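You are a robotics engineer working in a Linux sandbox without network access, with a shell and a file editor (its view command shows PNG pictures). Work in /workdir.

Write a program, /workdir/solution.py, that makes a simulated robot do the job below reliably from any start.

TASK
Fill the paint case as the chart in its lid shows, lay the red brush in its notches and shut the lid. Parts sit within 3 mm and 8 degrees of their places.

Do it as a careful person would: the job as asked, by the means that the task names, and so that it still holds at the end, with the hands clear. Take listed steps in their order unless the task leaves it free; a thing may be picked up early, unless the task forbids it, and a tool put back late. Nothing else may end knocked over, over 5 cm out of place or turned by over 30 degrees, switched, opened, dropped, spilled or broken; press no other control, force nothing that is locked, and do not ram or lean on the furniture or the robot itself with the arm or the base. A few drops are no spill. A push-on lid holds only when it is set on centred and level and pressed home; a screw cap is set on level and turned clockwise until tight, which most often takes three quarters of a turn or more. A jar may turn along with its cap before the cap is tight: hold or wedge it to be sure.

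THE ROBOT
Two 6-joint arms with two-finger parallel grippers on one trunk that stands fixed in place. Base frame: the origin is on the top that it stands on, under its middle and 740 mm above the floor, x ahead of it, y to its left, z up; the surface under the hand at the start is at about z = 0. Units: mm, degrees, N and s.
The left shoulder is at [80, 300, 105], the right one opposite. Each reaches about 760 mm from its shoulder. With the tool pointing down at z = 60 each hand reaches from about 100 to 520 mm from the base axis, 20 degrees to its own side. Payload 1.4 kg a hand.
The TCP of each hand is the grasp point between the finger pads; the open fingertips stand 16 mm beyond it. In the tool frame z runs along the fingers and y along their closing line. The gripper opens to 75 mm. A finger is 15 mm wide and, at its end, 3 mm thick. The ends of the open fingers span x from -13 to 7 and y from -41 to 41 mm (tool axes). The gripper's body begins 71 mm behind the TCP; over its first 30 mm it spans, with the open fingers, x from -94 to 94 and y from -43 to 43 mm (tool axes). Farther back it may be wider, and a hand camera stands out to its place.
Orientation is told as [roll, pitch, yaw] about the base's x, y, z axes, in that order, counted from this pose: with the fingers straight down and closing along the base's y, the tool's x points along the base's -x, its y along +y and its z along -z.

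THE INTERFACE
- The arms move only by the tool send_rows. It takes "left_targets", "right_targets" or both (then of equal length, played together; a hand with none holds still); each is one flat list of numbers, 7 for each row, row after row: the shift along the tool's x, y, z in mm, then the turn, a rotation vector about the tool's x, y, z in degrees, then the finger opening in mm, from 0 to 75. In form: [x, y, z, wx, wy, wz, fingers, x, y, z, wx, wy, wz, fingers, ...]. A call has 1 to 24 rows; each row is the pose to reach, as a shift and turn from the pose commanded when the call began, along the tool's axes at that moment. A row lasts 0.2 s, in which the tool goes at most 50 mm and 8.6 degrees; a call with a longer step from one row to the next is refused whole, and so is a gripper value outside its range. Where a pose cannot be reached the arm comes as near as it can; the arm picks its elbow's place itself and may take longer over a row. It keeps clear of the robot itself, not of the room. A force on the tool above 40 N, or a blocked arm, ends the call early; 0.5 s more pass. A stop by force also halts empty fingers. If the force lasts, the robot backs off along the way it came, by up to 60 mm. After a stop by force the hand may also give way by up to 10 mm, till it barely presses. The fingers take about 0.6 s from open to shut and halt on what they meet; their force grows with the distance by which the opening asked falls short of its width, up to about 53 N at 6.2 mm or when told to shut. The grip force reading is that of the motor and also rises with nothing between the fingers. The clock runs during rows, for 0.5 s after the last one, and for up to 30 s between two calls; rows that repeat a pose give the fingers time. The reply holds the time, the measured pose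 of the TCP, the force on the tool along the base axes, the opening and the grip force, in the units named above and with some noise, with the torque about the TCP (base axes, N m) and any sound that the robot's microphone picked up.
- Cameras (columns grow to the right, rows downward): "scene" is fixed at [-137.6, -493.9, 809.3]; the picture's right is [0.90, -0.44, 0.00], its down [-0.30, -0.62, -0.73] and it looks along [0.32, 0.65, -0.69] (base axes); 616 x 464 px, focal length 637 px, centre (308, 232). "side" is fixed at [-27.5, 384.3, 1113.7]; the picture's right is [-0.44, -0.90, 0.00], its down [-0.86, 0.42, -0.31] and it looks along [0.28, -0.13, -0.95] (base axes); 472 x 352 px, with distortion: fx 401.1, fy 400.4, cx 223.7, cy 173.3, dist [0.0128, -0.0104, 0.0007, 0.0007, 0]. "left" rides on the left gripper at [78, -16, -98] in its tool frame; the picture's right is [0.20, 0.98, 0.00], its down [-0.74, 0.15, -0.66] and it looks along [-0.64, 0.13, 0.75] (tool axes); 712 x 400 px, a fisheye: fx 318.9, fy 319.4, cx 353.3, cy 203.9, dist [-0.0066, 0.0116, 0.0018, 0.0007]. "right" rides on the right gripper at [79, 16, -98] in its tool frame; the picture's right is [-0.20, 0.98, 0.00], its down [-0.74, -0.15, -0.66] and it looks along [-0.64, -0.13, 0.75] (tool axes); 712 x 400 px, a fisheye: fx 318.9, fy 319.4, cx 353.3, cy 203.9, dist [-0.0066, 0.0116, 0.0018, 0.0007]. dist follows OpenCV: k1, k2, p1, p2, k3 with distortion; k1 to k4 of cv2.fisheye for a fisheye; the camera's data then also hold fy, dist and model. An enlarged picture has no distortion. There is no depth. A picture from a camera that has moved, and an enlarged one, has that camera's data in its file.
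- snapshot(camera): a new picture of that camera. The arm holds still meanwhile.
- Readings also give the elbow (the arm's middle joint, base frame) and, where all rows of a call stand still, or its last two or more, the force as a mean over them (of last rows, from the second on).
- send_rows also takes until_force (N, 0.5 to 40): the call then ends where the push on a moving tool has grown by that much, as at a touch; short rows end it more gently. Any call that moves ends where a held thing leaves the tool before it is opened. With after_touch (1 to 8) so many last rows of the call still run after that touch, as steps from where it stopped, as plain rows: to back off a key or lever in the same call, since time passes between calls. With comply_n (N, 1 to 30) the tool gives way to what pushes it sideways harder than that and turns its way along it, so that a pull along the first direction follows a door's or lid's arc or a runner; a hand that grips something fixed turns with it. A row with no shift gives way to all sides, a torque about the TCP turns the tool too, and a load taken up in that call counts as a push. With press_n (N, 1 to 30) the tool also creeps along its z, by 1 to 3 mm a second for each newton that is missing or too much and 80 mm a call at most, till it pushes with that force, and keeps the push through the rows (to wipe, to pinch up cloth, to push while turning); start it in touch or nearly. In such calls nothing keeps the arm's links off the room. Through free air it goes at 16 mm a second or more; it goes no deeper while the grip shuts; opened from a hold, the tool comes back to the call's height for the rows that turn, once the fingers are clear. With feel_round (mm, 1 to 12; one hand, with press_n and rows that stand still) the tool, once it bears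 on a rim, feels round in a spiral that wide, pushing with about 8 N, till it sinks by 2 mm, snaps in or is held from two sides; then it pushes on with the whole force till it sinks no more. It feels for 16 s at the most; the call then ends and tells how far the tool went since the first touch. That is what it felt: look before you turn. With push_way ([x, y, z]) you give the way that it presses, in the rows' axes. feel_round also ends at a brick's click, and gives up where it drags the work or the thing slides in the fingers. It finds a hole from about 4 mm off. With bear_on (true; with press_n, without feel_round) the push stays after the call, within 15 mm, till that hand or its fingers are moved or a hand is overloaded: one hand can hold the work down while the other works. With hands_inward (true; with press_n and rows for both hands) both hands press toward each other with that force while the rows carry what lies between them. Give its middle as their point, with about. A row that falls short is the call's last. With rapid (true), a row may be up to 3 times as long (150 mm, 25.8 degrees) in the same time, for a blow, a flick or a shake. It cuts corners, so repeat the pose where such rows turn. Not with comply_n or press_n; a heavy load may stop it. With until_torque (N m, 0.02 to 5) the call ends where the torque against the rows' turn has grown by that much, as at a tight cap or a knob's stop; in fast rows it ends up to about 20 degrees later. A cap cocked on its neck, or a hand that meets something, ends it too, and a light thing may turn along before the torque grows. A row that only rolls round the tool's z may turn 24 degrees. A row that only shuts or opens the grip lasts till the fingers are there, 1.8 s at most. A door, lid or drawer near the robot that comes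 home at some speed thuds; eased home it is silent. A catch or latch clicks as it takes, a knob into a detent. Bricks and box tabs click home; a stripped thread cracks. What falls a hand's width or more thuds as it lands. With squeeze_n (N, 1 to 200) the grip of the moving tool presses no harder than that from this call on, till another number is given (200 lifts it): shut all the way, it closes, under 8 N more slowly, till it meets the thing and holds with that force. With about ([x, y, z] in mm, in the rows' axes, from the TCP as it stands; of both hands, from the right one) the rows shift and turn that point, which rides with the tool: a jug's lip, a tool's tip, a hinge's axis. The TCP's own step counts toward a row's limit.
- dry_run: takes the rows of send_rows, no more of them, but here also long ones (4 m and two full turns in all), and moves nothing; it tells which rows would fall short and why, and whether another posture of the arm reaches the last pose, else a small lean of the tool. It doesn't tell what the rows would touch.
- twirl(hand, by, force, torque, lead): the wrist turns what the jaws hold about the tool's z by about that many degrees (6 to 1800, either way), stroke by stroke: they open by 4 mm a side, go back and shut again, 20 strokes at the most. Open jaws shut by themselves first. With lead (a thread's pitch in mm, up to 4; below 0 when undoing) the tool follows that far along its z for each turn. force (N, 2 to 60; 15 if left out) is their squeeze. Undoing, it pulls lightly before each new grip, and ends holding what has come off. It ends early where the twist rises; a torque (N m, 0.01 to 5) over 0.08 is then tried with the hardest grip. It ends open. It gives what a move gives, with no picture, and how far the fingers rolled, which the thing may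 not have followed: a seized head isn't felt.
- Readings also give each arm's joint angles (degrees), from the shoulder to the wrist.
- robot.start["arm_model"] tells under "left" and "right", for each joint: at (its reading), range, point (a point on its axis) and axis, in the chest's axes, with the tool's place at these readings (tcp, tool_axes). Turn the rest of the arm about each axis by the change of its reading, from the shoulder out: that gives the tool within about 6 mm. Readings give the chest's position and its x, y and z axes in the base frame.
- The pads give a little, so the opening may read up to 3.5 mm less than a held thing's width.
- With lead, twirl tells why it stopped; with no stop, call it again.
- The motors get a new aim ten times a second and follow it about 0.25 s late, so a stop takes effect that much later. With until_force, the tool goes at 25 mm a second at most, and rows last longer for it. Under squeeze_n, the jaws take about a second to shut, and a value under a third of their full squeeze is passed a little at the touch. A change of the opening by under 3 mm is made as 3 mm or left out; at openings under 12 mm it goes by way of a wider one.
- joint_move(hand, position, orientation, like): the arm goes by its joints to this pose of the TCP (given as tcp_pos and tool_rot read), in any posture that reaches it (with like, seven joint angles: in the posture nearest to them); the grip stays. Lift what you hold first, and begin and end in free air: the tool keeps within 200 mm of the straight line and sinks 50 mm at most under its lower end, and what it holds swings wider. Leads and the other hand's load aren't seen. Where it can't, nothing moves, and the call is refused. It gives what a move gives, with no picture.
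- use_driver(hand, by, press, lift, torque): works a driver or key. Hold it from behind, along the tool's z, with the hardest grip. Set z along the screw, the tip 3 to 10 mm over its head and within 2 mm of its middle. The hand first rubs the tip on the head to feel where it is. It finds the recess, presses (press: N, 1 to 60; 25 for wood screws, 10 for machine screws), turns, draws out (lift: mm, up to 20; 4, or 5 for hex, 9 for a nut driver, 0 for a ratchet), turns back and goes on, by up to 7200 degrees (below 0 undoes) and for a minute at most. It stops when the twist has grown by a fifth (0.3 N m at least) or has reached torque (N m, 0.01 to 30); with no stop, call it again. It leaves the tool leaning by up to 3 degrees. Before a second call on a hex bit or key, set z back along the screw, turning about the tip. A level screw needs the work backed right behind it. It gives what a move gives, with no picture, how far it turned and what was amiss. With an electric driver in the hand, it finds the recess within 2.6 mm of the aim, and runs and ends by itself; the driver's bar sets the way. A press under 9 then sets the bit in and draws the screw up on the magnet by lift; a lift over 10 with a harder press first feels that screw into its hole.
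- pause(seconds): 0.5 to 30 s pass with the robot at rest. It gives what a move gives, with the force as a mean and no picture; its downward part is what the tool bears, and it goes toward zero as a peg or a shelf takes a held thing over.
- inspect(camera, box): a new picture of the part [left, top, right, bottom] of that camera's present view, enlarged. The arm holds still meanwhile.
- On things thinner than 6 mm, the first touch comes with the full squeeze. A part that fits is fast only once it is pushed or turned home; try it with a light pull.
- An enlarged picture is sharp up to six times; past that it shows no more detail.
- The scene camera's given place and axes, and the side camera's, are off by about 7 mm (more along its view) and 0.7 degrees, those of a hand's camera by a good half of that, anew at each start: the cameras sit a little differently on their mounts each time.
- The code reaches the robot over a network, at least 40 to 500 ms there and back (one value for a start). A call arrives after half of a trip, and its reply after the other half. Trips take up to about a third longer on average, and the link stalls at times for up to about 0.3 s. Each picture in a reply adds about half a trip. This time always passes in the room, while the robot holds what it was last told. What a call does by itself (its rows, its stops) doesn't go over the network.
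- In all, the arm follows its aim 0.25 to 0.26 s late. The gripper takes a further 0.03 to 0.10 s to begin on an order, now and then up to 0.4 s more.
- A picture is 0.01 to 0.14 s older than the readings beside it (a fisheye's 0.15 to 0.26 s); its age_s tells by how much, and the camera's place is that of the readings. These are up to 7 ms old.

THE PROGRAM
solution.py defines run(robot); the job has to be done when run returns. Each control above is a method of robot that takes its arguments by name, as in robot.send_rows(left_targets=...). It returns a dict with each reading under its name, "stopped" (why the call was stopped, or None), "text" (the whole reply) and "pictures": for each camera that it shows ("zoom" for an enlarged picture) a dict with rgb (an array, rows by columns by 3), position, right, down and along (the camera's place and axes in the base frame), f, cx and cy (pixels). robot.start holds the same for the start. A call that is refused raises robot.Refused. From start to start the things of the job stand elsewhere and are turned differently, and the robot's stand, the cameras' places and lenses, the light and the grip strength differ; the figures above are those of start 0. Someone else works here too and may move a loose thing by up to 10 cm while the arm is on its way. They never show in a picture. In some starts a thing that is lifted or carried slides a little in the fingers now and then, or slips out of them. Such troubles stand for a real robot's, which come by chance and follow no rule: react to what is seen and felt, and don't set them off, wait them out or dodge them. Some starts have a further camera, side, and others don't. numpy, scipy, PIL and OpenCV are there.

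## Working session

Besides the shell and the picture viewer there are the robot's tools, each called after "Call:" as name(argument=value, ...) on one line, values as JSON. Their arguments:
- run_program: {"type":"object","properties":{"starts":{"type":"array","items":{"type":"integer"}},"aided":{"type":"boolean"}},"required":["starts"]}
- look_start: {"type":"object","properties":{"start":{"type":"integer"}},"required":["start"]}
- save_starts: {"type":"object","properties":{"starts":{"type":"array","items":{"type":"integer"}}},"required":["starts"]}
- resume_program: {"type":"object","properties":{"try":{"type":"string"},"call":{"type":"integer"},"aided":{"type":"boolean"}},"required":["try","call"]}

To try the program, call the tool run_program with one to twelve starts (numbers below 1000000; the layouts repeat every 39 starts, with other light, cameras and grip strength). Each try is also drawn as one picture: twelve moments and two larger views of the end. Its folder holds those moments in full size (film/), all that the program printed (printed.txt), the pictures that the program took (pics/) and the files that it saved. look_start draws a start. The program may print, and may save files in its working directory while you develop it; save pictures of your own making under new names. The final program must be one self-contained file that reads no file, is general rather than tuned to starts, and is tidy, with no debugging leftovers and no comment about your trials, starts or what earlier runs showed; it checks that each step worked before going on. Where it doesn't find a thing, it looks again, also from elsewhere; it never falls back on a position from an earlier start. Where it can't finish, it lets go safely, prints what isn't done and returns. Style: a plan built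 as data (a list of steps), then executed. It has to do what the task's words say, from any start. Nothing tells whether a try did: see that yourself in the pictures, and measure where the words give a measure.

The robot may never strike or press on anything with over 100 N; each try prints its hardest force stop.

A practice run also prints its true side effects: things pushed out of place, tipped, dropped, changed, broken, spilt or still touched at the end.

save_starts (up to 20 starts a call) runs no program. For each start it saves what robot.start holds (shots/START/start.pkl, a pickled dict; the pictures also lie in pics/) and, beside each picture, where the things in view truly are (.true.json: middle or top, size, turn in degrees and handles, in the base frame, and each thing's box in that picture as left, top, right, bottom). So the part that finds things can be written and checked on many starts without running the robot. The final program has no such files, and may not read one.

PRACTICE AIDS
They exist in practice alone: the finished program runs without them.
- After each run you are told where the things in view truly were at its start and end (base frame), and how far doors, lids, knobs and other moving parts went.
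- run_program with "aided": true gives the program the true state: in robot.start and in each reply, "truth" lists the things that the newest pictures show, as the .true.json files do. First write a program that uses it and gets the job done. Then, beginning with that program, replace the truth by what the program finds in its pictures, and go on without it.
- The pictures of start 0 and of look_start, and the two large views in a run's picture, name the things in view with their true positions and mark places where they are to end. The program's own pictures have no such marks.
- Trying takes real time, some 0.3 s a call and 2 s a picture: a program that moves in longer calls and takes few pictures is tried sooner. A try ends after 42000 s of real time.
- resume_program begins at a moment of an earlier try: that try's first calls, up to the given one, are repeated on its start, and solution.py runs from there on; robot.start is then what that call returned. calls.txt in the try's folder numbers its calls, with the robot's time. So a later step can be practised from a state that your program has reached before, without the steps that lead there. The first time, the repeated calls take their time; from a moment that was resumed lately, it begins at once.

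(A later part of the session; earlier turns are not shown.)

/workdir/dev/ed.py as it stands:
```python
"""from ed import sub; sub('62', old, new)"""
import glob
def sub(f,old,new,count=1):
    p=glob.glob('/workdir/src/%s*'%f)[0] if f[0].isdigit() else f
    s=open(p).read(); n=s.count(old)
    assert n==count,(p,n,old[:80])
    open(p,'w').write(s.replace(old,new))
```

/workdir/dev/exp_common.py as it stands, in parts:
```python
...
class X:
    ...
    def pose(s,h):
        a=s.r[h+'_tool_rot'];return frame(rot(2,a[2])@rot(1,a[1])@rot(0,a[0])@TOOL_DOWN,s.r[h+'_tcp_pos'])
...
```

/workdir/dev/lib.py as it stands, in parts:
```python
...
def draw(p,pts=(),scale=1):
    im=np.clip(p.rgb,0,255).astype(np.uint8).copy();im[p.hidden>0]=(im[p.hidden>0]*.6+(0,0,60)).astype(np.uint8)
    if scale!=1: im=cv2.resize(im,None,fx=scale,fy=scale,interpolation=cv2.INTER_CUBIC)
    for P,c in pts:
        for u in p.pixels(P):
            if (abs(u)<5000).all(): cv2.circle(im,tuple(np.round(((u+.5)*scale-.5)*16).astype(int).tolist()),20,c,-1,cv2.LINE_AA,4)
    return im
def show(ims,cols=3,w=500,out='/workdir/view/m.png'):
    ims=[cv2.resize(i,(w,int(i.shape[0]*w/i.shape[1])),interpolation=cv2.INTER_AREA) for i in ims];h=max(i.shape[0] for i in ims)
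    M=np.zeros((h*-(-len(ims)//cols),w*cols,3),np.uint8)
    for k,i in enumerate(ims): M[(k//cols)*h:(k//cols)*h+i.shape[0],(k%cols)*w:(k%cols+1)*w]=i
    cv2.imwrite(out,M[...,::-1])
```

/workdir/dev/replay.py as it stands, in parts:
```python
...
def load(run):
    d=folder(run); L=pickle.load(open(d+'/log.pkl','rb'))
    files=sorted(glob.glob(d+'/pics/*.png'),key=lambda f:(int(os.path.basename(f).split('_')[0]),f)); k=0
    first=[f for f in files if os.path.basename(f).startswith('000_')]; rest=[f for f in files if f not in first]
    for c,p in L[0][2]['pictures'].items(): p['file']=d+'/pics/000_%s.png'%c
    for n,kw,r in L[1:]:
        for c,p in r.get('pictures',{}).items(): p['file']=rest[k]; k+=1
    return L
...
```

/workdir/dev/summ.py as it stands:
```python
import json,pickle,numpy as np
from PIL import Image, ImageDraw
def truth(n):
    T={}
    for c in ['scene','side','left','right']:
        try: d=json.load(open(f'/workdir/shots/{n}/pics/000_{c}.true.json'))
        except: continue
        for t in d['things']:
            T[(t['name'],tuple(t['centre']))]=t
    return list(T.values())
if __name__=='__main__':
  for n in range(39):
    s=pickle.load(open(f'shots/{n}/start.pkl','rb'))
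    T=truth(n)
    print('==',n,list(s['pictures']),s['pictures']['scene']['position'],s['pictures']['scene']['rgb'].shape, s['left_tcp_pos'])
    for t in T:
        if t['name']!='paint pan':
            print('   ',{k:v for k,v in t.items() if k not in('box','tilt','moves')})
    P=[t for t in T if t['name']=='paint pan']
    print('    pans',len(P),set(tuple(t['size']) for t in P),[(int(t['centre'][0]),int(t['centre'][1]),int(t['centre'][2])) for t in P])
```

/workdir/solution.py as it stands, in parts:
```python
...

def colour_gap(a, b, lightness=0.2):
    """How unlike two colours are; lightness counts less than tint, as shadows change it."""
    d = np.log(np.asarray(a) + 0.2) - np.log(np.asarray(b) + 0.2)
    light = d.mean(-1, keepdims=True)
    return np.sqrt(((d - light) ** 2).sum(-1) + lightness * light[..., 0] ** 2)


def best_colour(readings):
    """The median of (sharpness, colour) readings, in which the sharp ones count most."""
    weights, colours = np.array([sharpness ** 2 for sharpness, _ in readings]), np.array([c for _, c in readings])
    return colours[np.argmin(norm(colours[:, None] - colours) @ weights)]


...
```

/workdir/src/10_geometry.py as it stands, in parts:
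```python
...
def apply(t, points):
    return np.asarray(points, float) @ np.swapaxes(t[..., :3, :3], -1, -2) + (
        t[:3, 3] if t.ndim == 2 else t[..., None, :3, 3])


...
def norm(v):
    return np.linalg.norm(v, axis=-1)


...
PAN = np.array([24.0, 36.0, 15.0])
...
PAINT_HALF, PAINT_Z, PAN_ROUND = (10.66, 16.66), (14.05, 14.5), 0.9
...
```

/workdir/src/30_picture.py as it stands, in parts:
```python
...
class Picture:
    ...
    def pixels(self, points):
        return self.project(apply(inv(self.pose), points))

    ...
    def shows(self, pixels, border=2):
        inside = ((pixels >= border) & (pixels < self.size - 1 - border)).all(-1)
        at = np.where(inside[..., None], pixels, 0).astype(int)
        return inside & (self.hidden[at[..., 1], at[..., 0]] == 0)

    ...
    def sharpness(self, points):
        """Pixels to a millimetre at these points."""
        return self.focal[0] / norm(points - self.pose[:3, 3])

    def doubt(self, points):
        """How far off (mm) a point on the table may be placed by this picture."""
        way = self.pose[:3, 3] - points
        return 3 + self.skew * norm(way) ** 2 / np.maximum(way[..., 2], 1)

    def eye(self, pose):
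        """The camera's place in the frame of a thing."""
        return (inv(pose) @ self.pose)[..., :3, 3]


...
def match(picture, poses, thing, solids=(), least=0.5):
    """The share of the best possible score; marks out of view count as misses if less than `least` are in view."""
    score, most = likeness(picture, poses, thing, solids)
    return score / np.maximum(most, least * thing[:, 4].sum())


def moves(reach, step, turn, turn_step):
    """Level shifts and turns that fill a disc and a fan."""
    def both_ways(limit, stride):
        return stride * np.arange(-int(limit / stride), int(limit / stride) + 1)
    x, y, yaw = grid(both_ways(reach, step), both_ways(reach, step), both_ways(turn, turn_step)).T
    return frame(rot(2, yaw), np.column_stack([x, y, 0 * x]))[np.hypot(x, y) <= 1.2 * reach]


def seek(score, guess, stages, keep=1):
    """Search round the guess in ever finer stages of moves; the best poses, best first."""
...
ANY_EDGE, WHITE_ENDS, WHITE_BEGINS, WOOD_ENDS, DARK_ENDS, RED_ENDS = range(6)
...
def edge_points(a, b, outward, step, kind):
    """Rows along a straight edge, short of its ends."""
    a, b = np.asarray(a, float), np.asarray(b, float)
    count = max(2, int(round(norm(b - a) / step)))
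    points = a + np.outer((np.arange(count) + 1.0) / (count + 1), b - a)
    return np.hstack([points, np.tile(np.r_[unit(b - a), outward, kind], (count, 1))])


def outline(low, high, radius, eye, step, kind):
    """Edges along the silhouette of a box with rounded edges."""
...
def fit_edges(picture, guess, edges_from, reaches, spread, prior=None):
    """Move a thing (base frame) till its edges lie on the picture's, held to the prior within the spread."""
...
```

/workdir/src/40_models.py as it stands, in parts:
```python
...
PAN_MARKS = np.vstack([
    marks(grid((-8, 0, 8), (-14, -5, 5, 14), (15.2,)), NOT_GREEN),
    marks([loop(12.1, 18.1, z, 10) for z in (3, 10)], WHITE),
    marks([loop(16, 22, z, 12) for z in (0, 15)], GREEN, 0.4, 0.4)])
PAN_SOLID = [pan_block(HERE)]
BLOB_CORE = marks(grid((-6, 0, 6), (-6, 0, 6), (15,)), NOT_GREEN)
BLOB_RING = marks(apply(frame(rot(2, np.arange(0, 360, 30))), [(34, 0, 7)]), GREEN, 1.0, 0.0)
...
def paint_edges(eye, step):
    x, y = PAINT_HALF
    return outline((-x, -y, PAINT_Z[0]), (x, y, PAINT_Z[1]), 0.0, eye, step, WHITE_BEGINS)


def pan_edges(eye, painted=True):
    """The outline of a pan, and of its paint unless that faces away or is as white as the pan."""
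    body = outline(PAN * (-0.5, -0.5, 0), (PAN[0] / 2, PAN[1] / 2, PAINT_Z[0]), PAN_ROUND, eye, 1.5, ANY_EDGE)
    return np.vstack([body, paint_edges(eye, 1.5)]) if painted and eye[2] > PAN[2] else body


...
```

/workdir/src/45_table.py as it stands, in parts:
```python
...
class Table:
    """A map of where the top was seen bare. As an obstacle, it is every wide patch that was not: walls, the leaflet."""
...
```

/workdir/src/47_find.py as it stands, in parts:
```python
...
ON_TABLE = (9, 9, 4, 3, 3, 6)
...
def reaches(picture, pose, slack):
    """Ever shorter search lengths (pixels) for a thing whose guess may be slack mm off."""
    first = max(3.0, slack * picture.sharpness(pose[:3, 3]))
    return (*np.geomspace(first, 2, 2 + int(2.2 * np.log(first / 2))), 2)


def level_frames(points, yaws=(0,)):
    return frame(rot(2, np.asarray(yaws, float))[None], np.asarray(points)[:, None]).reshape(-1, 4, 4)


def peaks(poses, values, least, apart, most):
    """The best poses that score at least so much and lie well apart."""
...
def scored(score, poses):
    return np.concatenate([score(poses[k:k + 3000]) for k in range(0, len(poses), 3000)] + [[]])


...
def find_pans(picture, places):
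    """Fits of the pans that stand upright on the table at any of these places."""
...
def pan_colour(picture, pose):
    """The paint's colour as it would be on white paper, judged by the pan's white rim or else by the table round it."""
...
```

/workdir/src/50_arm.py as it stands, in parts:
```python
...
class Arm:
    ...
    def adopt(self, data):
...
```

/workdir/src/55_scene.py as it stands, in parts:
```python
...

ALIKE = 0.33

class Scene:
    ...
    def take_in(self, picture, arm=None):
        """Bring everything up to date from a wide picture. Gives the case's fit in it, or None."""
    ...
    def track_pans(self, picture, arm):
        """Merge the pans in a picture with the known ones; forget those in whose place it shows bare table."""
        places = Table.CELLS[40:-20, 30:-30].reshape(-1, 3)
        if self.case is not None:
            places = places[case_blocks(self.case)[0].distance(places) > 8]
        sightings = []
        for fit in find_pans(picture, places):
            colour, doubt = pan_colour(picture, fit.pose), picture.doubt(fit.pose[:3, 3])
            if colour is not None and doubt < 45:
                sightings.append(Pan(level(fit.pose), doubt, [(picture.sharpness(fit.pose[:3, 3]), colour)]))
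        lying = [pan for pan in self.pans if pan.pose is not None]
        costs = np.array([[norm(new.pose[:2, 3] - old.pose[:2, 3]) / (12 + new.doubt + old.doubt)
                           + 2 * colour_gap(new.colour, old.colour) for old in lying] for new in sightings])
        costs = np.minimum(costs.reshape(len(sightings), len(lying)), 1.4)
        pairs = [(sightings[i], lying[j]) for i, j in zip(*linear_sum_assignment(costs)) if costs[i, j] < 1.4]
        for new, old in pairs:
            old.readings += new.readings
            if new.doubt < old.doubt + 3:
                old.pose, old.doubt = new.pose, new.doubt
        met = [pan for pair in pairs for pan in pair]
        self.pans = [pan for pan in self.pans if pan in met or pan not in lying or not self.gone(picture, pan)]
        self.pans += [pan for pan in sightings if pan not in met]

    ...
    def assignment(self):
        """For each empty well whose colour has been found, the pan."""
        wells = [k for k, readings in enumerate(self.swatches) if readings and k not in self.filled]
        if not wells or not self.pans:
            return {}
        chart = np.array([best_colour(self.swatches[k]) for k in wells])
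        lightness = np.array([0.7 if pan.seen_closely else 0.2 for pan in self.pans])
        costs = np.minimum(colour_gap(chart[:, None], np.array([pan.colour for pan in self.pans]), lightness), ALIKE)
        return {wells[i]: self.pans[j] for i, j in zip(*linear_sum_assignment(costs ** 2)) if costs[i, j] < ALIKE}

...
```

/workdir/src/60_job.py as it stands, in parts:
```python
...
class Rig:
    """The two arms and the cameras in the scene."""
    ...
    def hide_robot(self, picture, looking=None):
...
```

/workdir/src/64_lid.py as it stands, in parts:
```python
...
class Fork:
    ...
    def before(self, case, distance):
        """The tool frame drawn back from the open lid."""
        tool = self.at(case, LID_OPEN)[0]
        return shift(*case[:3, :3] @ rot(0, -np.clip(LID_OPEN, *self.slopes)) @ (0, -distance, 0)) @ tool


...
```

View /workdir/view/m.png

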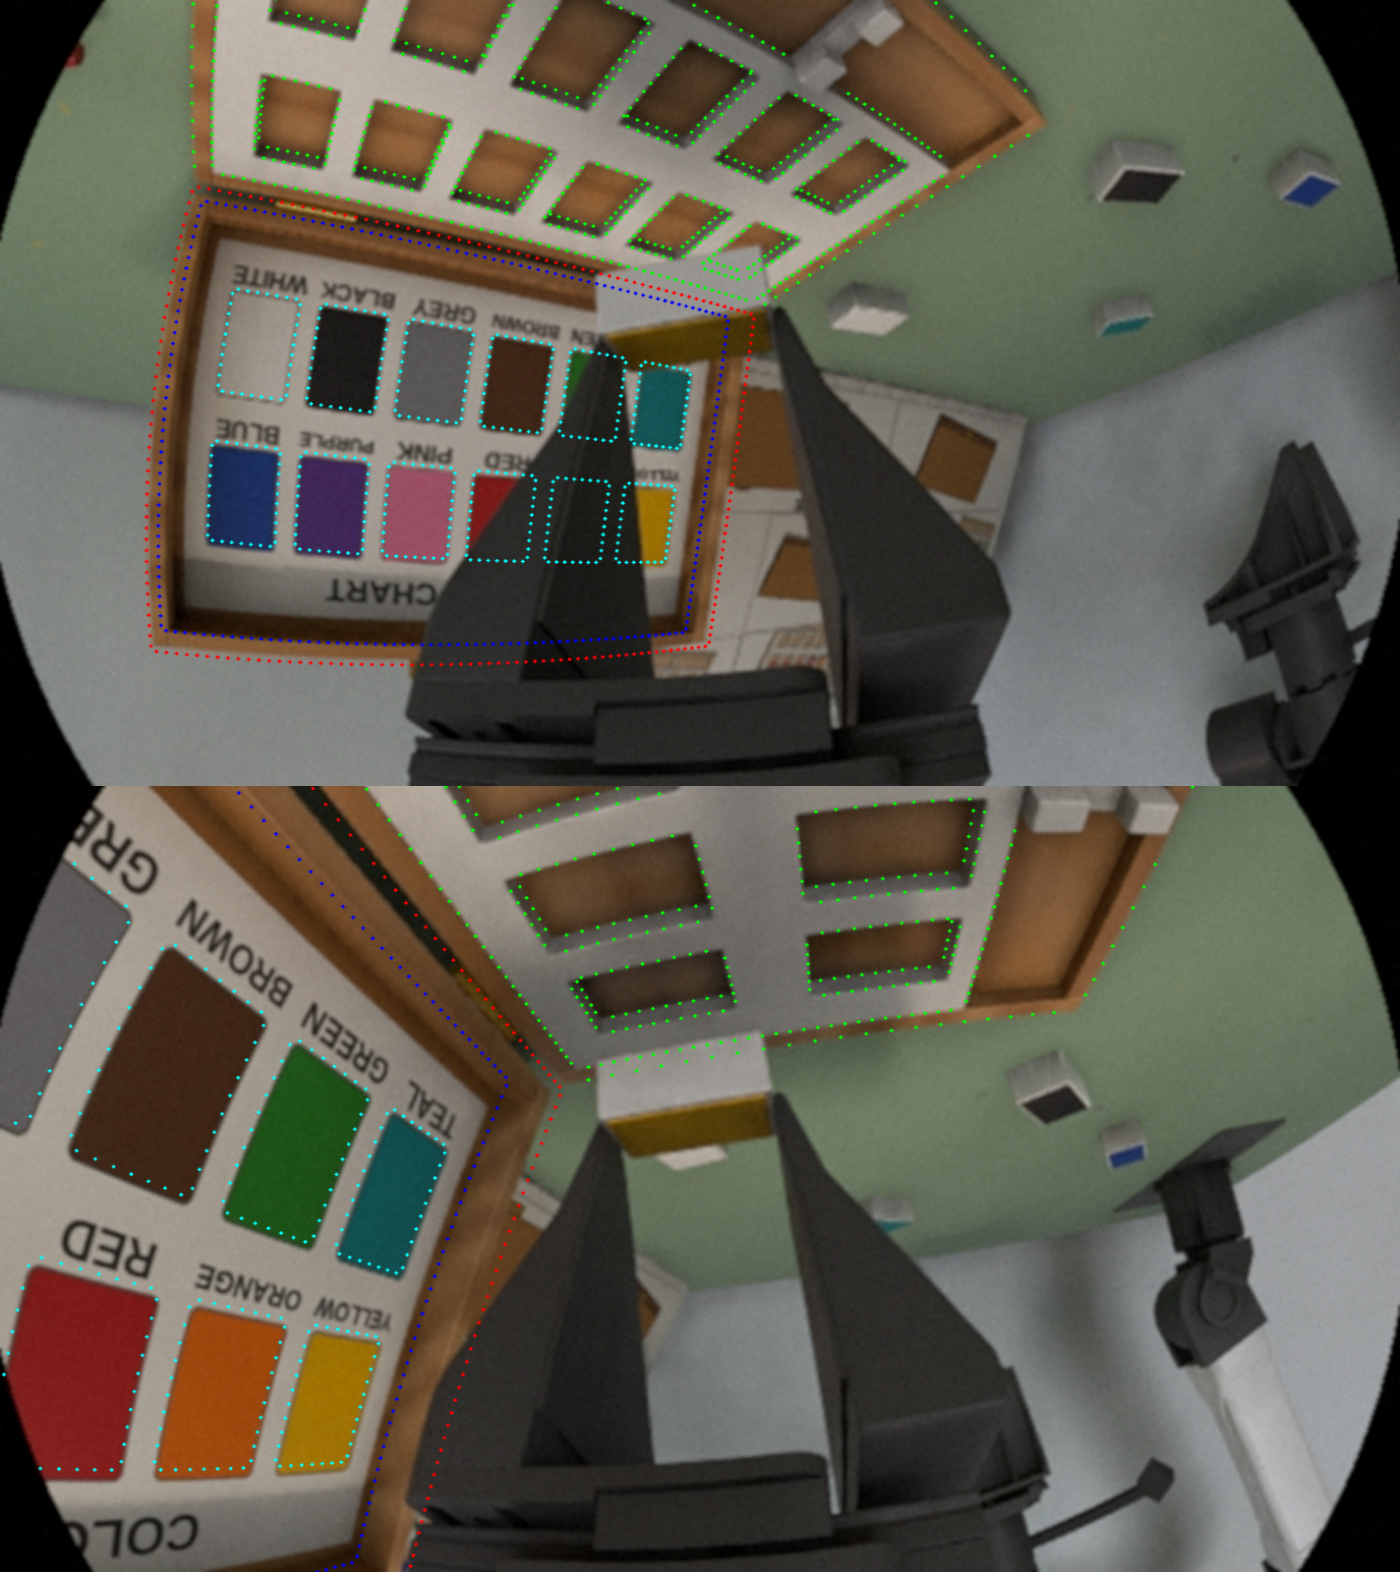

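```bash
cd /workdir; cat > /tmp/e.py <<'EOF'
import sys; sys.path.insert(0,'/workdir/dev')
from ed import sub
sub('10','= 162.0, -2.0, 18.0, 112.0','= 163.0, -1.0, 18.0, 112.0')
sub('10','y, 14.0) for y in (-104.0, -49.0)','y, 13.5) for y in (-106.0, -51.0)')
EOF
python /tmp/e.py; cat > dev/t_col.py <<'EOF'
from lib import *
import replay
rows=[];chart=[]
for n in range(39):
    s=pickle.load(open(f'/workdir/shots/{n}/start.pkl','rb'))
    class R: start=s
    rig=Rig(R); TT={c:[t for t in json.load(open(f'/workdir/shots/{n}/pics/000_{c}.true.json'))['things']] for c in s['pictures']}
    pics=[(c,rig.hide_robot(p),None) for c,p in rig.fixed.items()]+[(h,rig.hide_robot(a.adopt(s['pictures'][h]),a),a) for h,a in rig.arms.items()]
    lists=[[tuple(t['centre']) for t in T if t['name']=='paint pan'] for T in TT.values()]
    allp=set(sum(lists,[])); before={p:set() for p in allp}
    for l in lists:
        for i,p in enumerate(l): before[p]|=set(l[:i])
    for _ in range(12):
        for p in allp: before[p]|=set().union(*[before[q] for q in before[p]])
    order=sorted(allp,key=lambda p:len(before[p]))
    ok=len(allp)==12 and [len(before[p]) for p in order]==list(range(12))
    for c,p,a in pics:
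        rig.scene.pans=[]; rig.scene.take_in(p,a)
        for q in rig.scene.pans:
            d=norm(np.array(order)[:,:2]-q.pose[:2,3]); rows.append((n,c,int(d.argmin()) if ok else -1,d.min(),q.readings[0][0],q.colour))
    chart+=[(n,k,s_,c) for k,r in enumerate(rig.scene.swatches) for s_,c in r]
pickle.dump((rows,chart),open('/workdir/dev/cols.pkl','wb'))
EOF
cd dev; sed -i 's/^for f in sorted(glob.glob(.\/workdir\/src/dbg=lambda *a:None\n&/' lib.py; time python t_col.py; python - <<'EOF'
import pickle,numpy as np
np.set_printoptions(precision=2,suppress=True,linewidth=200)
rows,chart=pickle.load(open('/workdir/dev/cols.pkl','rb'))
print(len(rows),sum(r[3]>35 for r in rows),sum(r[2]<0 for r in rows))
for k in range(12):
    P=np.array([r[5] for r in rows if r[2]==k and r[3]<35]);C=np.array([c[3] for c in chart if c[1]==k])
    print(k,len(P),np.median(P,0),np.percentile(P,3,0),np.percentile(P,97,0),'|',len(C),np.median(C,0),np.percentile(C,3,0),np.percentile(C,97,0))
EOF
```

```text
330 15 49
0 24 [1.   0.71 0.08] [0.89 0.63 0.05] [1.04 0.73 0.14] | 26 [1.04 0.74 0.03] [0.95 0.71 0.01] [1.13 0.8  0.15]
1 28 [0.97 0.43 0.12] [0.88 0.38 0.08] [1.   0.44 0.15] | 24 [0.95 0.43 0.08] [0.88 0.41 0.06] [0.98 0.49 0.17]
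2 23 [0.77 0.17 0.15] [0.72 0.13 0.12] [0.83 0.21 0.19] | 22 [0.76 0.14 0.14] [0.69 0.12 0.12] [0.8  0.22 0.22]
3 32 [0.96 0.47 0.58] [0.9  0.44 0.54] [0.99 0.5  0.61] | 23 [0.96 0.47 0.59] [0.9  0.45 0.55] [0.99 0.55 0.65]
4 20 [0.37 0.21 0.5 ] [0.31 0.17 0.46] [0.39 0.24 0.52] | 13 [0.38 0.21 0.5 ] [0.37 0.19 0.45] [0.45 0.3  0.55]
5 22 [0.16 0.28 0.58] [0.11 0.21 0.47] [0.21 0.32 0.64] | 13 [0.16 0.29 0.61] [0.13 0.27 0.55] [0.26 0.37 0.79]
6 17 [0.14 0.52 0.51] [0.1  0.49 0.47] [0.2  0.56 0.54] | 30 [0.14 0.54 0.55] [0.11 0.5  0.51] [0.23 0.58 0.6 ]
7 23 [0.21 0.51 0.17] [0.18 0.44 0.12] [0.23 0.54 0.18] | 28 [0.2  0.51 0.15] [0.18 0.46 0.13] [0.26 0.53 0.2 ]
8 24 [0.38 0.24 0.16] [0.33 0.21 0.13] [0.42 0.26 0.18] | 28 [0.39 0.22 0.14] [0.36 0.2  0.11] [0.43 0.28 0.21]
9 22 [0.54 0.52 0.51] [0.41 0.41 0.4 ] [0.58 0.54 0.53] | 27 [0.56 0.51 0.52] [0.52 0.48 0.48] [0.61 0.56 0.56]
10 20 [0.18 0.17 0.15] [0.13 0.12 0.12] [0.23 0.21 0.2 ] | 24 [0.16 0.14 0.14] [0.14 0.13 0.12] [0.29 0.27 0.26]
11 13 [1.02 0.96 0.88] [0.88 0.82 0.76] [1.06 0.99 0.93] | 21 [1.06 0.97 0.92] [0.93 0.84 0.79] [1.19 1.13 1.16]
real	3m25.623s
user	3m37.178s
sys	0m4.027s
```

```bash
cd /workdir; cat > /tmp/e.py <<'EOF'
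import sys,re; sys.path.insert(0,'/workdir/dev')
from ed import sub
s=open('/workdir/src/52_parts.py').read()
a=s.index('def colour_gap'); b=s.index('def best_colour')
s=s[:a]+'''def colour_gap(a, b, shade=0.28):
    """How unlike two colours are, in standard deviations; shade may dim either by a share, and gloss may pale it."""
    a, b = np.broadcast_arrays(np.maximum(a, 0) + 0.1, np.maximum(b, 0) + 0.1)
    middle = np.sqrt(a * b)
    causes = np.stack([(1 - 0.1 / middle) * np.asarray(shade)[..., None], 0.055 / middle], -1)
    spread = causes @ np.swapaxes(causes, -1, -2) + np.eye(3) * (0.035 + 0.008 / middle[..., None]) ** 2
    d = np.log(a / b)[..., None]
    return np.sqrt((d * np.linalg.solve(spread, d)).sum((-1, -2)))


'''+s[b:]
open('/workdir/src/52_parts.py','w').write(s)
sub('55','''        lightness = np.array([0.7 if pan.seen_closely else 0.2 for pan in self.pans])
''','''        shade = np.array([0.15 if pan.seen_closely else 0.28 for pan in self.pans])
''')
sub('55','self.pans]), lightness), ALIKE)','self.pans]), shade), ALIKE)')
sub('55','ALIKE = 0.33','ALIKE = 3.6')
sub('55','+ 2 * colour_gap(new.colour, old.colour)','+ colour_gap(new.colour, old.colour) / 5')
EOF
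python /tmp/e.py; cd dev; python - <<'EOF'
from lib import *
rows,chart=pickle.load(open('/workdir/dev/cols.pkl','rb'))
np.set_printoptions(precision=1)
C=np.array([np.median([c[3] for c in chart if c[1]==k],0) for k in range(12)])
print(colour_gap(C[:,None],C)); print(colour_gap(C[:,None],C,0.15)[[1,8,9,10,11]])
g=[(colour_gap(r[5],C[r[2]]),r) for r in rows if r[2]>=0 and r[3]<35]; print(np.percentile([x for x,_ in g],[50,90,99,100]))
g=[(colour_gap(c[3],C[c[1]]),c) for c in chart]; print(np.percentile([x for x,_ in g],[50,90,99,100]))
np.set_printoptions(precision=2)
print([(round(x,1),c) for x,c in g if x>3])
for c in ([.84,.4,.19],[.26,.26,.26],[.85,.61,.02],[.8,.33,.04]): print(colour_gap(np.array(c),C,.15))
print([(r[0],r[1],int(r[3]),round(r[4],2),int(colour_gap(r[5],C).argmin()),round(colour_gap(r[5],C).min(),1)) for r in rows if r[3]>35])
EOF
```

```text
[[ 0.   7.1 18.3 16.3 20.1 26.9 32.  17.7  7.6 12.9  9.6 15.9]
 [ 7.1  0.  11.2 13.  20.1 29.4 33.4 20.7  5.  12.9  9.6 15.4]
 [18.3 11.2  0.   8.2 16.9 29.3 33.1 24.5  6.6 12.4  9.2 14.9]
 [16.3 13.   8.2  0.  10.2 20.6 23.4 19.9  7.2  7.8  7.7  8.4]
 [20.1 20.1 16.9 10.2  0.  11.1 16.9 20.2 13.9  8.   7.3 10.5]
 [26.9 29.4 29.3 20.6 11.1  0.   9.  20.4 21.  11.8  9.9 15.4]
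 [32.  33.4 33.1 23.4 16.9  9.   0.  15.  21.2 12.2 10.  15.9]
 [17.7 20.7 24.5 19.9 20.2 20.4 15.   0.  14.4 10.9  8.6 13.1]
 [ 7.6  5.   6.6  7.2 13.9 21.  21.2 14.4  0.   7.7  5.6  8.9]
 [12.9 12.9 12.4  7.8  8.  11.8 12.2 10.9  7.7  0.   3.7  2.4]
 [ 9.6  9.6  9.2  7.7  7.3  9.9 10.   8.6  5.6  3.7  0.   5.9]
 [15.9 15.4 14.9  8.4 10.5 15.4 15.9 13.1  8.9  2.4  5.9  0. ]]
[[ 7.3  0.  11.4 13.2 21.7 31.8 34.2 21.3  7.6 14.  14.3 15.5]
 [10.5  7.6  7.8  8.  13.9 21.6 22.2 14.5  0.   7.7  7.1  9.7]
 [14.5 14.  13.   8.2  8.1 12.  12.7 11.   7.7  0.   5.2  3.8]
 [15.2 14.3 13.  10.6  8.9 12.6 13.3 10.7  7.1  5.2  0.   9.1]
 [16.1 15.5 14.9  8.4 10.9 15.4 15.9 13.3  9.7  3.8  9.1  0. ]]
[0.7 1.4 2.2 2.4]
[0.4 1.2 2.5 3.3]
[(np.float64(3.3), (34, 11, np.float64(0.9284086789136139), array([1.06, 1.07, 1.15])))]
[ 9.16  3.45  7.76 10.   19.23 29.48 30.69 19.68  5.44 12.18 12.61 13.06]
[14.89 14.47 13.47 10.22  8.04 10.79 11.33  9.86  7.71  3.49  2.06  7.39]
[ 1.23  7.01 17.97 16.09 21.82 29.58 32.12 17.86  9.5  13.45 14.03 15.13]
[ 8.06  1.21 10.62 12.48 20.39 30.19 33.23 21.17  6.81 13.13 13.32 14.88]
[(0, 'scene', 81, np.float64(0.62), 8, np.float64(2.9)), (2, 'scene', 123, np.float64(0.67), 10, np.float64(1.9)), (3, 'scene', 279, np.float64(0.51), 8, np.float64(2.0)), (3, 'side', 237, np.float64(0.42), 9, np.float64(1.7)), (3, 'side', 147, np.float64(0.64), 10, np.float64(1.7)), (4, 'scene', 38, np.float64(0.43), 1, np.float64(1.5)), (8, 'left', 42, np.float64(0.9), 2, np.float64(0.8)), (10, 'scene', 36, np.float64(0.42), 4, np.float64(2.0)), (10, 'left', 86, np.float64(0.88), 11, np.float64(1.2)), (13, 'left', 272, np.float64(1.04), 11, np.float64(0.9)), (18, 'scene', 77, np.float64(0.7), 9, np.float64(1.8)), (21, 'scene', 145, np.float64(0.48), 10, np.float64(1.6)), (23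, 'side', 195, np.float64(0.49), 11, np.float64(1.6)), (27, 'left', 210, np.float64(1.01), 8, np.float64(2.3)), (31, 'scene', 329, np.float64(0.54), 11, np.float64(2.1))]
```

```bash
cd /workdir/dev; cat > /tmp/t.py <<'EOF'
import sys; sys.path.insert(0,'/workdir/dev')
from lib import *
from summ import truth
ims=[]
for n,c in [(0,'scene'),(2,'scene'),(3,'scene'),(3,'side'),(10,'left'),(13,'left'),(18,'scene'),(21,'scene'),(23,'side'),(27,'left'),(31,'scene')]:
    s=pickle.load(open(f'/workdir/shots/{n}/start.pkl','rb'))
    class R: start=s
    rig=Rig(R); a=rig.arms.get(c); p=rig.hide_robot(a.adopt(s['pictures'][c]),a) if a else rig.hide_robot(rig.fixed[c])
    P=np.array([t['centre'][:2] for t in truth(n) if t['name']=='paint pan'])
    for f in find_pans(p,Table.CELLS[40:-20,30:-30].reshape(-1,3)):
        if norm(P-f.pose[:2,3]).min()>45 and p.doubt(f.pose[:3,3])<45:
            u=p.pixels(f.pose[None,:3,3])[0]; im=draw(p,[(apply(f.pose,pan_edges(p.eye(f.pose),False)[::2,:3]),(255,0,0))],4); u=(u*4).astype(int)
            im=cv2.copyMakeBorder(im,150,150,150,150,0)[u[1]:u[1]+300,u[0]:u[0]+300].copy(); cv2.putText(im,'%d %s %.2f %d %.2f'%(n,c,f.share,f.shown,match(p,f.pose[None],PAN_MARKS,PAN_SOLID)[0]),(3,20),0,.6,(255,255,0),2); ims.append(im)
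show(ims,6,250)
EOF
python /tmp/t.py
```

```text
(no output)
```

View /workdir/view/m.png

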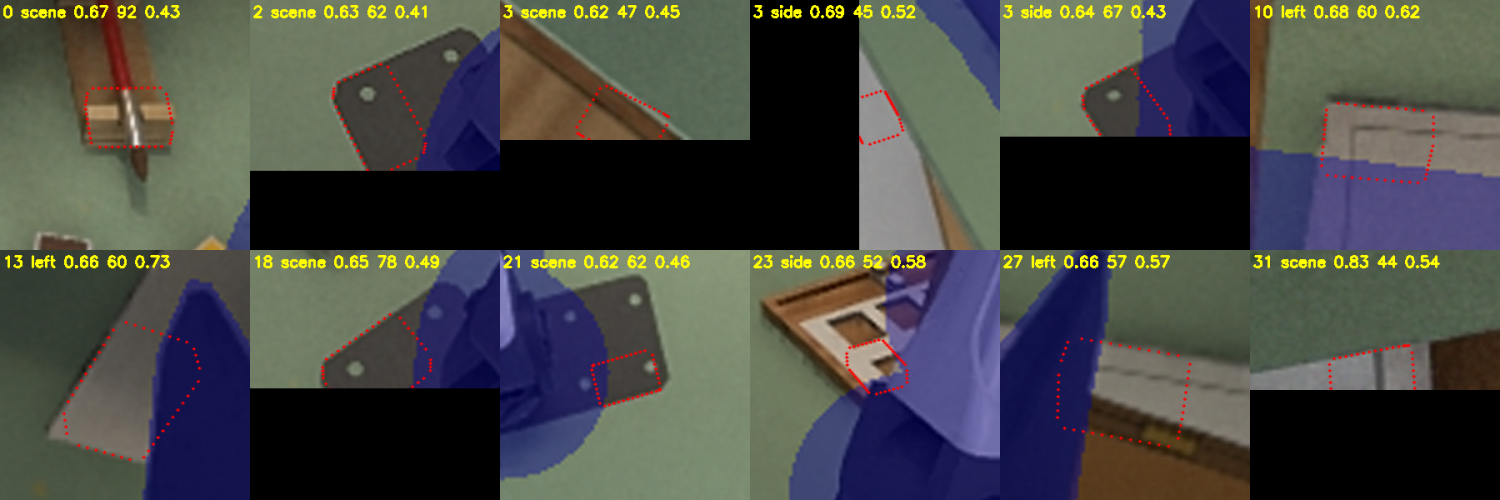

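```bash
cd /workdir/dev; cat > /tmp/t.py <<'EOF'
import sys; sys.path.insert(0,'/workdir/dev')
from lib import *
from summ import truth
out=[];ims=[]
for n in range(39):
    s=pickle.load(open(f'/workdir/shots/{n}/start.pkl','rb'))
    class R: start=s
    rig=Rig(R); P=np.array([t['centre'][:2] for t in truth(n) if t['name']=='paint pan'])
    for c in s['pictures']:
        a=rig.arms.get(c); p=rig.hide_robot(a.adopt(s['pictures'][c]),a) if a else rig.hide_robot(rig.fixed[c])
        places=Table.CELLS[40:-20,30:-30].reshape(-1,3)
        score=lambda poses: match(p,poses,PAN_MARKS,PAN_SOLID)
        places = places[p.shows(p.pixels(places), 0) & (p.sharpness(places) > 0.42)]
        poses = level_frames(places)
        poses = poses[scored(lambda some: match(p, some, BLOB_CORE), poses) > 0.5]
        poses = poses[scored(lambda some: match(p, some, BLOB_RING), poses) > 0.45]
        poses = level_frames(poses[:, :3, 3], range(0, 180, 20))
        for pose in peaks(poses, scored(score, poses), 0.3, 26, 24):
            pose = seek(score, pose, [moves(3, 1.5, 12, 4)])[0]
            F=[fit_edges(p, pose, partial(pan_edges, painted=x), reaches(p, pose, 3), ON_TABLE) for x in (True,False)]
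            col=pan_colour(p,pose)
            if col is None or p.doubt(pose[:3,3])>45: continue
            out.append((n,c,norm(P-pose[:2,3]).min()<15+p.doubt(pose[:3,3]),col,[(f.share,f.shown/len(pan_edges(p.eye(f.pose),x)),score(f.pose[None])[0]) for f,x in zip(F,(1,0))],p.sharpness(pose[:3,3])))
pickle.dump(out,open('/tmp/cand.pkl','wb'))
EOF
python /tmp/t.py; cat > /tmp/t2.py <<'EOF'
import sys; sys.path.insert(0,'/workdir/dev')
from lib import *
out=pickle.load(open('/tmp/cand.pkl','rb'))
W=[o for o in out if colour_gap(o[3],np.array([1,.95,.88]),.2)<2.5]
print('white true'); 
for o in W:
    if o[2]: print(o[0],o[1],np.ravel(o[4]),'%.2f'%o[5])
T=np.array([np.ravel(o[4]) for o in out if o[2] and not any(o is w for w in W)]);F=np.array([np.ravel(o[4]) for o in out if not o[2]])
print(len(T),np.percentile(T,[2,5,10,25,50],axis=0)); print(len(F)); print(F[np.argsort(-F[:,0])[:6]]); print(F[np.argsort(-F[:,3])[:8]])
EOF
python /tmp/t2.py
```

```text
white true
2 left [0.54 1.   0.81 0.96 1.   0.81] 1.21
3 scene [0.34 1.   0.68 0.59 1.   0.69] 0.43
3 left [0.52 1.   0.94 0.93 1.   0.94] 1.38
7 right [0.88 0.89 0.98 0.96 0.84 0.95] 1.33
7 left [0.27 1.   0.5  0.47 1.   0.5 ] 1.16
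9 left [0.33 1.   0.64 0.5  1.   0.52] 0.96
9 side [0.24 1.   0.4  0.49 1.   0.07] 0.55
10 left [0.41 1.   0.86 0.74 1.   0.86] 0.85
11 scene [0.51 1.   0.69 0.91 1.   0.69] 0.44
14 scene [0.49 1.   0.7  0.87 1.   0.7 ] 0.46
15 left [0.43 1.   0.93 0.76 1.   0.93] 1.31
18 scene [0.39 0.67 0.62 0.74 0.6  0.62] 0.45
19 scene [0.47 1.   0.91 0.84 1.   0.91] 0.53
21 scene [0.42 1.   0.81 0.75 1.   0.81] 0.46
21 left [0.27 1.   0.61 0.49 1.   0.61] 1.24
22 scene [0.41 1.   0.69 0.73 1.   0.69] 0.46
31 scene [0.28 1.   0.79 0.5  1.   0.79] 0.53
32 left [0.44 1.   0.63 0.79 1.   0.63] 0.89
33 left [0.5  1.   0.91 0.89 1.   0.91] 1.06
34 scene [0.42 1.   0.85 0.76 1.   0.85] 0.57
36 left [0.2  1.   0.69 0.34 1.   0.69] 1.22
36 side [0.2  1.   0.16 0.24 1.   0.21] 0.67
38 left [0.49 1.   0.99 0.84 1.   0.99] 1.27
337 [[0.36 0.48 0.3  0.36 0.47 0.21]
 [0.53 0.58 0.41 0.49 0.57 0.31]
 [0.63 0.69 0.48 0.56 0.68 0.4 ]
 [0.72 1.   0.62 0.67 1.   0.54]
 [0.8  1.   0.73 0.79 1.   0.67]]
381
[[0.73 0.59 0.26 0.92 0.48 0.27]
 [0.7  0.46 0.37 0.76 0.39 0.36]
 [0.7  0.51 0.1  0.73 0.49 0.26]
 [0.68 0.57 0.12 0.77 0.53 0.1 ]
 [0.65 0.58 0.39 0.66 0.52 0.4 ]
 [0.65 0.48 0.49 0.72 0.41 0.49]]
[[0.73 0.59 0.26 0.92 0.48 0.27]
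 [0.62 0.6  0.32 0.9  0.57 0.29]
 [0.59 0.61 0.28 0.84 0.54 0.06]
 [0.64 0.41 0.43 0.84 0.36 0.37]
 [0.47 0.48 0.54 0.83 0.48 0.54]
 [0.56 1.   0.51 0.82 1.   0.24]
 [0.68 0.57 0.12 0.77 0.53 0.1 ]
 [0.7  0.46 0.37 0.76 0.39 0.36]]
```

```bash
cd /workdir/dev; cat > /tmp/t.py <<'EOF'
import sys; sys.path.insert(0,'/workdir/dev')
from lib import *
from summ import truth
ims=[]
for n,c in [(7,'left'),(9,'left'),(21,'left'),(36,'left'),(31,'scene'),(15,'left'),(10,'left'),(32,'left')]:
    s=pickle.load(open(f'/workdir/shots/{n}/start.pkl','rb'))
    class R: start=s
    rig=Rig(R); a=rig.arms.get(c); p=rig.hide_robot(a.adopt(s['pictures'][c]),a) if a else rig.hide_robot(rig.fixed[c])
    P=np.array([t['centre'][:2] for t in truth(n) if t['name']=='paint pan'])
    places=Table.CELLS[40:-20,30:-30].reshape(-1,3)
    score=lambda poses: match(p,poses,PAN_MARKS,PAN_SOLID)
    places = places[p.shows(p.pixels(places), 0) & (p.sharpness(places) > 0.42)]
    poses = level_frames(places)
    poses = poses[scored(lambda some: match(p, some, BLOB_CORE), poses) > 0.5]
    poses = poses[scored(lambda some: match(p, some, BLOB_RING), poses) > 0.45]
    poses = level_frames(poses[:, :3, 3], range(0, 180, 20))
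    for pose in peaks(poses, scored(score, poses), 0.3, 26, 24):
        pose = seek(score, pose, [moves(3, 1.5, 12, 4)])[0]; col=pan_colour(p,pose)
        if col is None or colour_gap(col,np.array([1,.95,.88]),.2)>2.5 or norm(P-pose[:2,3]).min()>40: continue
        f=fit_edges(p, pose, partial(pan_edges, painted=False), reaches(p, pose, 3), ON_TABLE)
        u=p.pixels(f.pose[None,:3,3])[0]; im=draw(p,[(apply(q,pan_edges(p.eye(q),False)[::2,:3]),cc) for q,cc in((pose,(0,0,255)),(f.pose,(255,0,0)))],4); u=(u*4).astype(int)
        im=cv2.copyMakeBorder(im,190,190,190,190,0)[u[1]:u[1]+380,u[0]:u[0]+380].copy(); cv2.putText(im,'%d %s %.2f %d %.2f'%(n,c,f.share,f.shown,match(p,f.pose[None],PAN_MARKS,PAN_SOLID)[0]),(3,20),0,.6,(255,255,0),2); ims.append(im)
show(ims,4,380)
EOF
python /tmp/t.py
```

```text
(no output)
```

View /workdir/view/m.png

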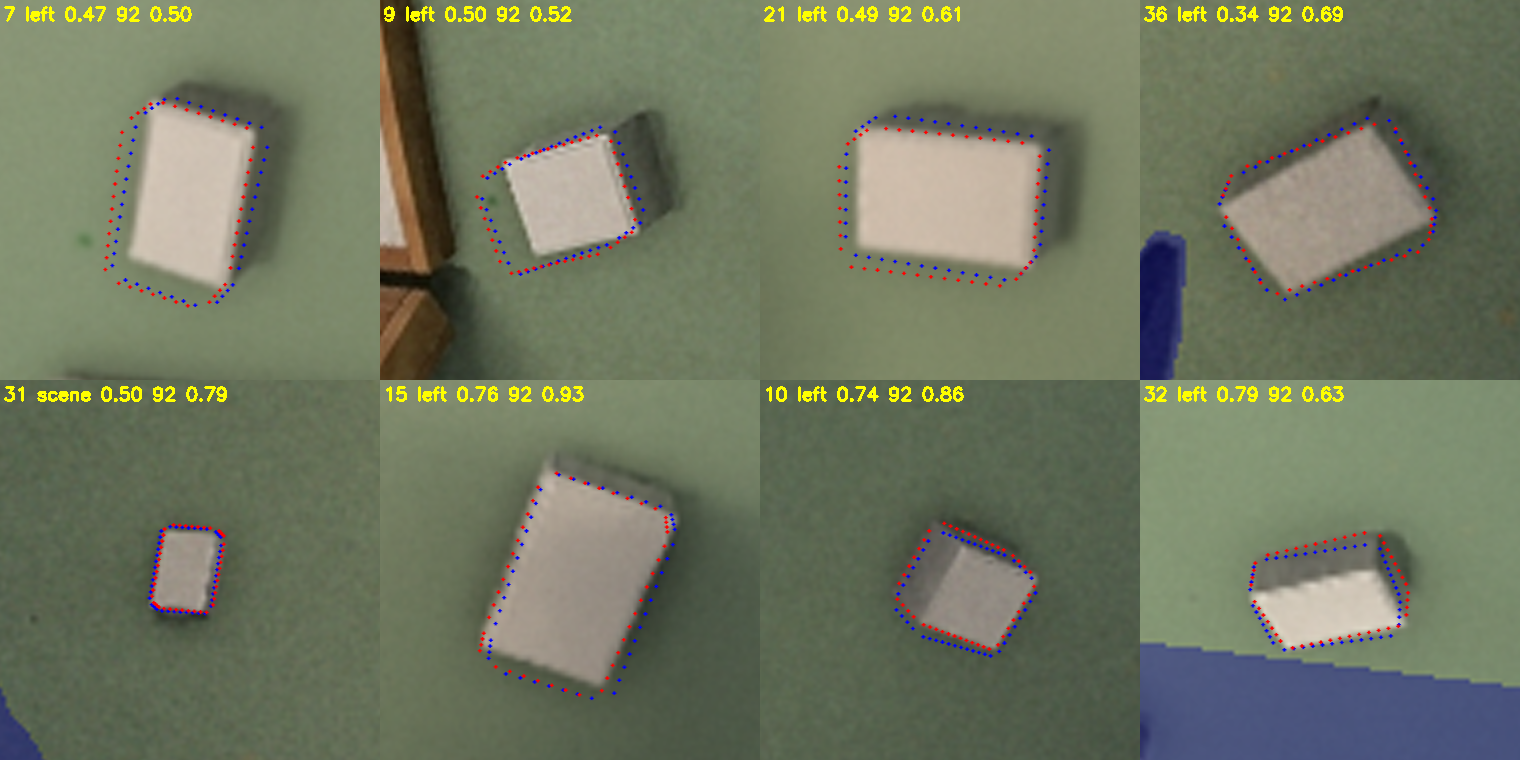

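```bash
cd /workdir/dev; cat > /tmp/e.py <<'EOF'
import sys,re; sys.path.insert(0,'/workdir/dev')
from ed import sub
sub('40','''    """The outline of a pan, and of its paint unless that faces away or is as white as the pan."""
    body = outline(PAN * (-0.5, -0.5, 0), (PAN[0] / 2, PAN[1] / 2, PAINT_Z[0]), PAN_ROUND, eye, 1.5, ANY_EDGE)
    return np.vstack([body, paint_edges(eye, 1.5)]) if painted and eye[2] > PAN[2] else body
''','''    """The outline of a pan and of its paint; if that is as white as the pan, the near edges of its top instead."""
    half = np.r_[PAN[:2] / 2, 0]
    rows = [outline(-half, half + (0, 0, PAINT_Z[0]), PAN_ROUND, eye, 1.5, ANY_EDGE)]
    if eye[2] > PAN[2] and painted:
        rows.append(paint_edges(eye, 1.5))
    for outward in FOUR_WAYS if eye[2] > PAN[2] and not painted else []:
        if (eye - outward * half) @ outward > 0:
            middle, along = outward * (half - 0.3) + (0, 0, PAINT_Z[0] - 0.3), np.cross(outward, (0, 0, 1)) * (half - 1)
            rows.append(edge_points(middle - along, middle + along, outward, 1.5, ANY_EDGE))
    return np.vstack(rows)
''')
sub('40','''HERE = np.eye(4)
''','''HERE = np.eye(4)
FOUR_WAYS = np.array([(1.0, 0, 0), (-1, 0, 0), (0, 1, 0), (0, -1, 0)])
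''')
sub('40','for inward in np.array([(1, 0, 0), (-1, 0, 0), (0, 1, 0), (0, -1, 0)]):','for inward in FOUR_WAYS:')
EOF
python /tmp/e.py; cat > /tmp/t.py <<'EOF'
import sys; sys.path.insert(0,'/workdir/dev')
from lib import *
from summ import truth
out=[];ims=[]
for n in range(39):
    s=pickle.load(open(f'/workdir/shots/{n}/start.pkl','rb'))
    class R: start=s
    rig=Rig(R); P=np.array([t['centre'][:2] for t in truth(n) if t['name']=='paint pan'])
    for c in s['pictures']:
        a=rig.arms.get(c); p=rig.hide_robot(a.adopt(s['pictures'][c]),a) if a else rig.hide_robot(rig.fixed[c])
        places=Table.CELLS[40:-20,30:-30].reshape(-1,3)
        score=lambda poses: match(p,poses,PAN_MARKS,PAN_SOLID)
        places = places[p.shows(p.pixels(places), 0) & (p.sharpness(places) > 0.42)]
        poses = level_frames(places)
        poses = poses[scored(lambda some: match(p, some, BLOB_CORE), poses) > 0.5]
        poses = poses[scored(lambda some: match(p, some, BLOB_RING), poses) > 0.45]
        poses = level_frames(poses[:, :3, 3], range(0, 180, 20))
        for pose in peaks(poses, scored(score, poses), 0.3, 26, 24):
            pose = seek(score, pose, [moves(3, 1.5, 12, 4)])[0]
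            col=pan_colour(p,pose)
            if col is None or p.doubt(pose[:3,3])>45: continue
            F=[fit_edges(p, pose, partial(pan_edges, painted=x), reaches(p, pose, 5), ON_TABLE) for x in (True,False)]
            out.append((n,c,norm(P-pose[:2,3]).min()<15+p.doubt(pose[:3,3]),col,[(f.share,f.shown/len(pan_edges(p.eye(f.pose),x)),score(f.pose[None])[0]) for f,x in zip(F,(1,0))],p.sharpness(pose[:3,3])))
pickle.dump(out,open('/tmp/cand.pkl','wb'))
EOF
python /tmp/t.py; python /tmp/t2.py
```

```text
white true
2 left [0.54 1.   0.81 0.97 1.   0.82] 1.21
3 scene [0.34 1.   0.68 0.78 1.   0.59] 0.43
3 left [0.52 1.   0.94 0.63 0.82 0.91] 1.38
7 right [0.88 0.89 0.98 0.97 0.85 0.97] 1.33
7 left [0.27 1.   0.5  0.29 1.   0.49] 1.16
9 left [0.33 1.   0.64 0.59 0.82 0.4 ] 0.96
9 side [0.24 1.   0.4  0.49 1.   0.1 ] 0.55
10 left [0.43 1.   0.81 0.84 1.   0.73] 0.85
11 scene [0.51 1.   0.69 0.94 1.   0.69] 0.44
14 scene [0.49 1.   0.7  0.92 1.   0.68] 0.46
15 left [0.43 1.   0.93 0.7  1.21 0.75] 1.31
18 scene [0.39 0.67 0.62 0.75 0.58 0.63] 0.45
19 scene [0.47 1.   0.91 0.88 1.21 0.79] 0.53
21 scene [0.42 1.   0.81 0.8  1.   0.72] 0.46
21 left [0.27 1.   0.61 0.81 1.   0.46] 1.24
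22 scene [0.41 1.   0.69 0.76 1.   0.67] 0.46
31 scene [0.28 1.   0.79 0.67 1.   0.75] 0.53
32 left [0.45 1.   0.63 0.87 1.   0.66] 0.89
33 left [0.5  1.   0.91 0.89 0.82 0.88] 1.06
34 scene [0.42 1.   0.85 0.82 1.   0.8 ] 0.57
36 left [0.2  1.   0.69 0.82 1.   0.51] 1.22
36 side [0.2  1.   0.16 0.45 1.21 0.16] 0.67
38 left [0.51 1.   0.94 0.74 1.   0.84] 1.27
337 [[0.44 0.48 0.34 0.46 0.44 0.23]
 [0.57 0.57 0.42 0.53 0.53 0.35]
 [0.65 0.7  0.48 0.62 0.68 0.43]
 [0.72 1.   0.62 0.7  1.   0.6 ]
 [0.81 1.   0.72 0.81 1.   0.73]]
381
[[0.73 0.59 0.26 0.94 0.4  0.27]
 [0.7  0.46 0.37 0.76 0.28 0.36]
 [0.7  0.51 0.1  0.68 0.37 0.26]
 [0.68 0.57 0.12 0.75 0.4  0.1 ]
 [0.65 0.58 0.39 0.58 0.42 0.4 ]
 [0.65 0.48 0.49 0.66 0.33 0.49]]
[[0.73 0.59 0.26 0.94 0.4  0.27]
 [0.58 0.63 0.21 0.77 0.62 0.2 ]
 [0.59 0.61 0.28 0.77 0.79 0.02]
 [0.7  0.46 0.37 0.76 0.28 0.36]
 [0.68 0.57 0.12 0.75 0.4  0.1 ]
 [0.56 1.   0.51 0.75 1.   0.17]
 [0.52 0.52 0.27 0.73 0.37 0.25]
 [0.46 0.63 0.57 0.71 0.58 0.57]]
```

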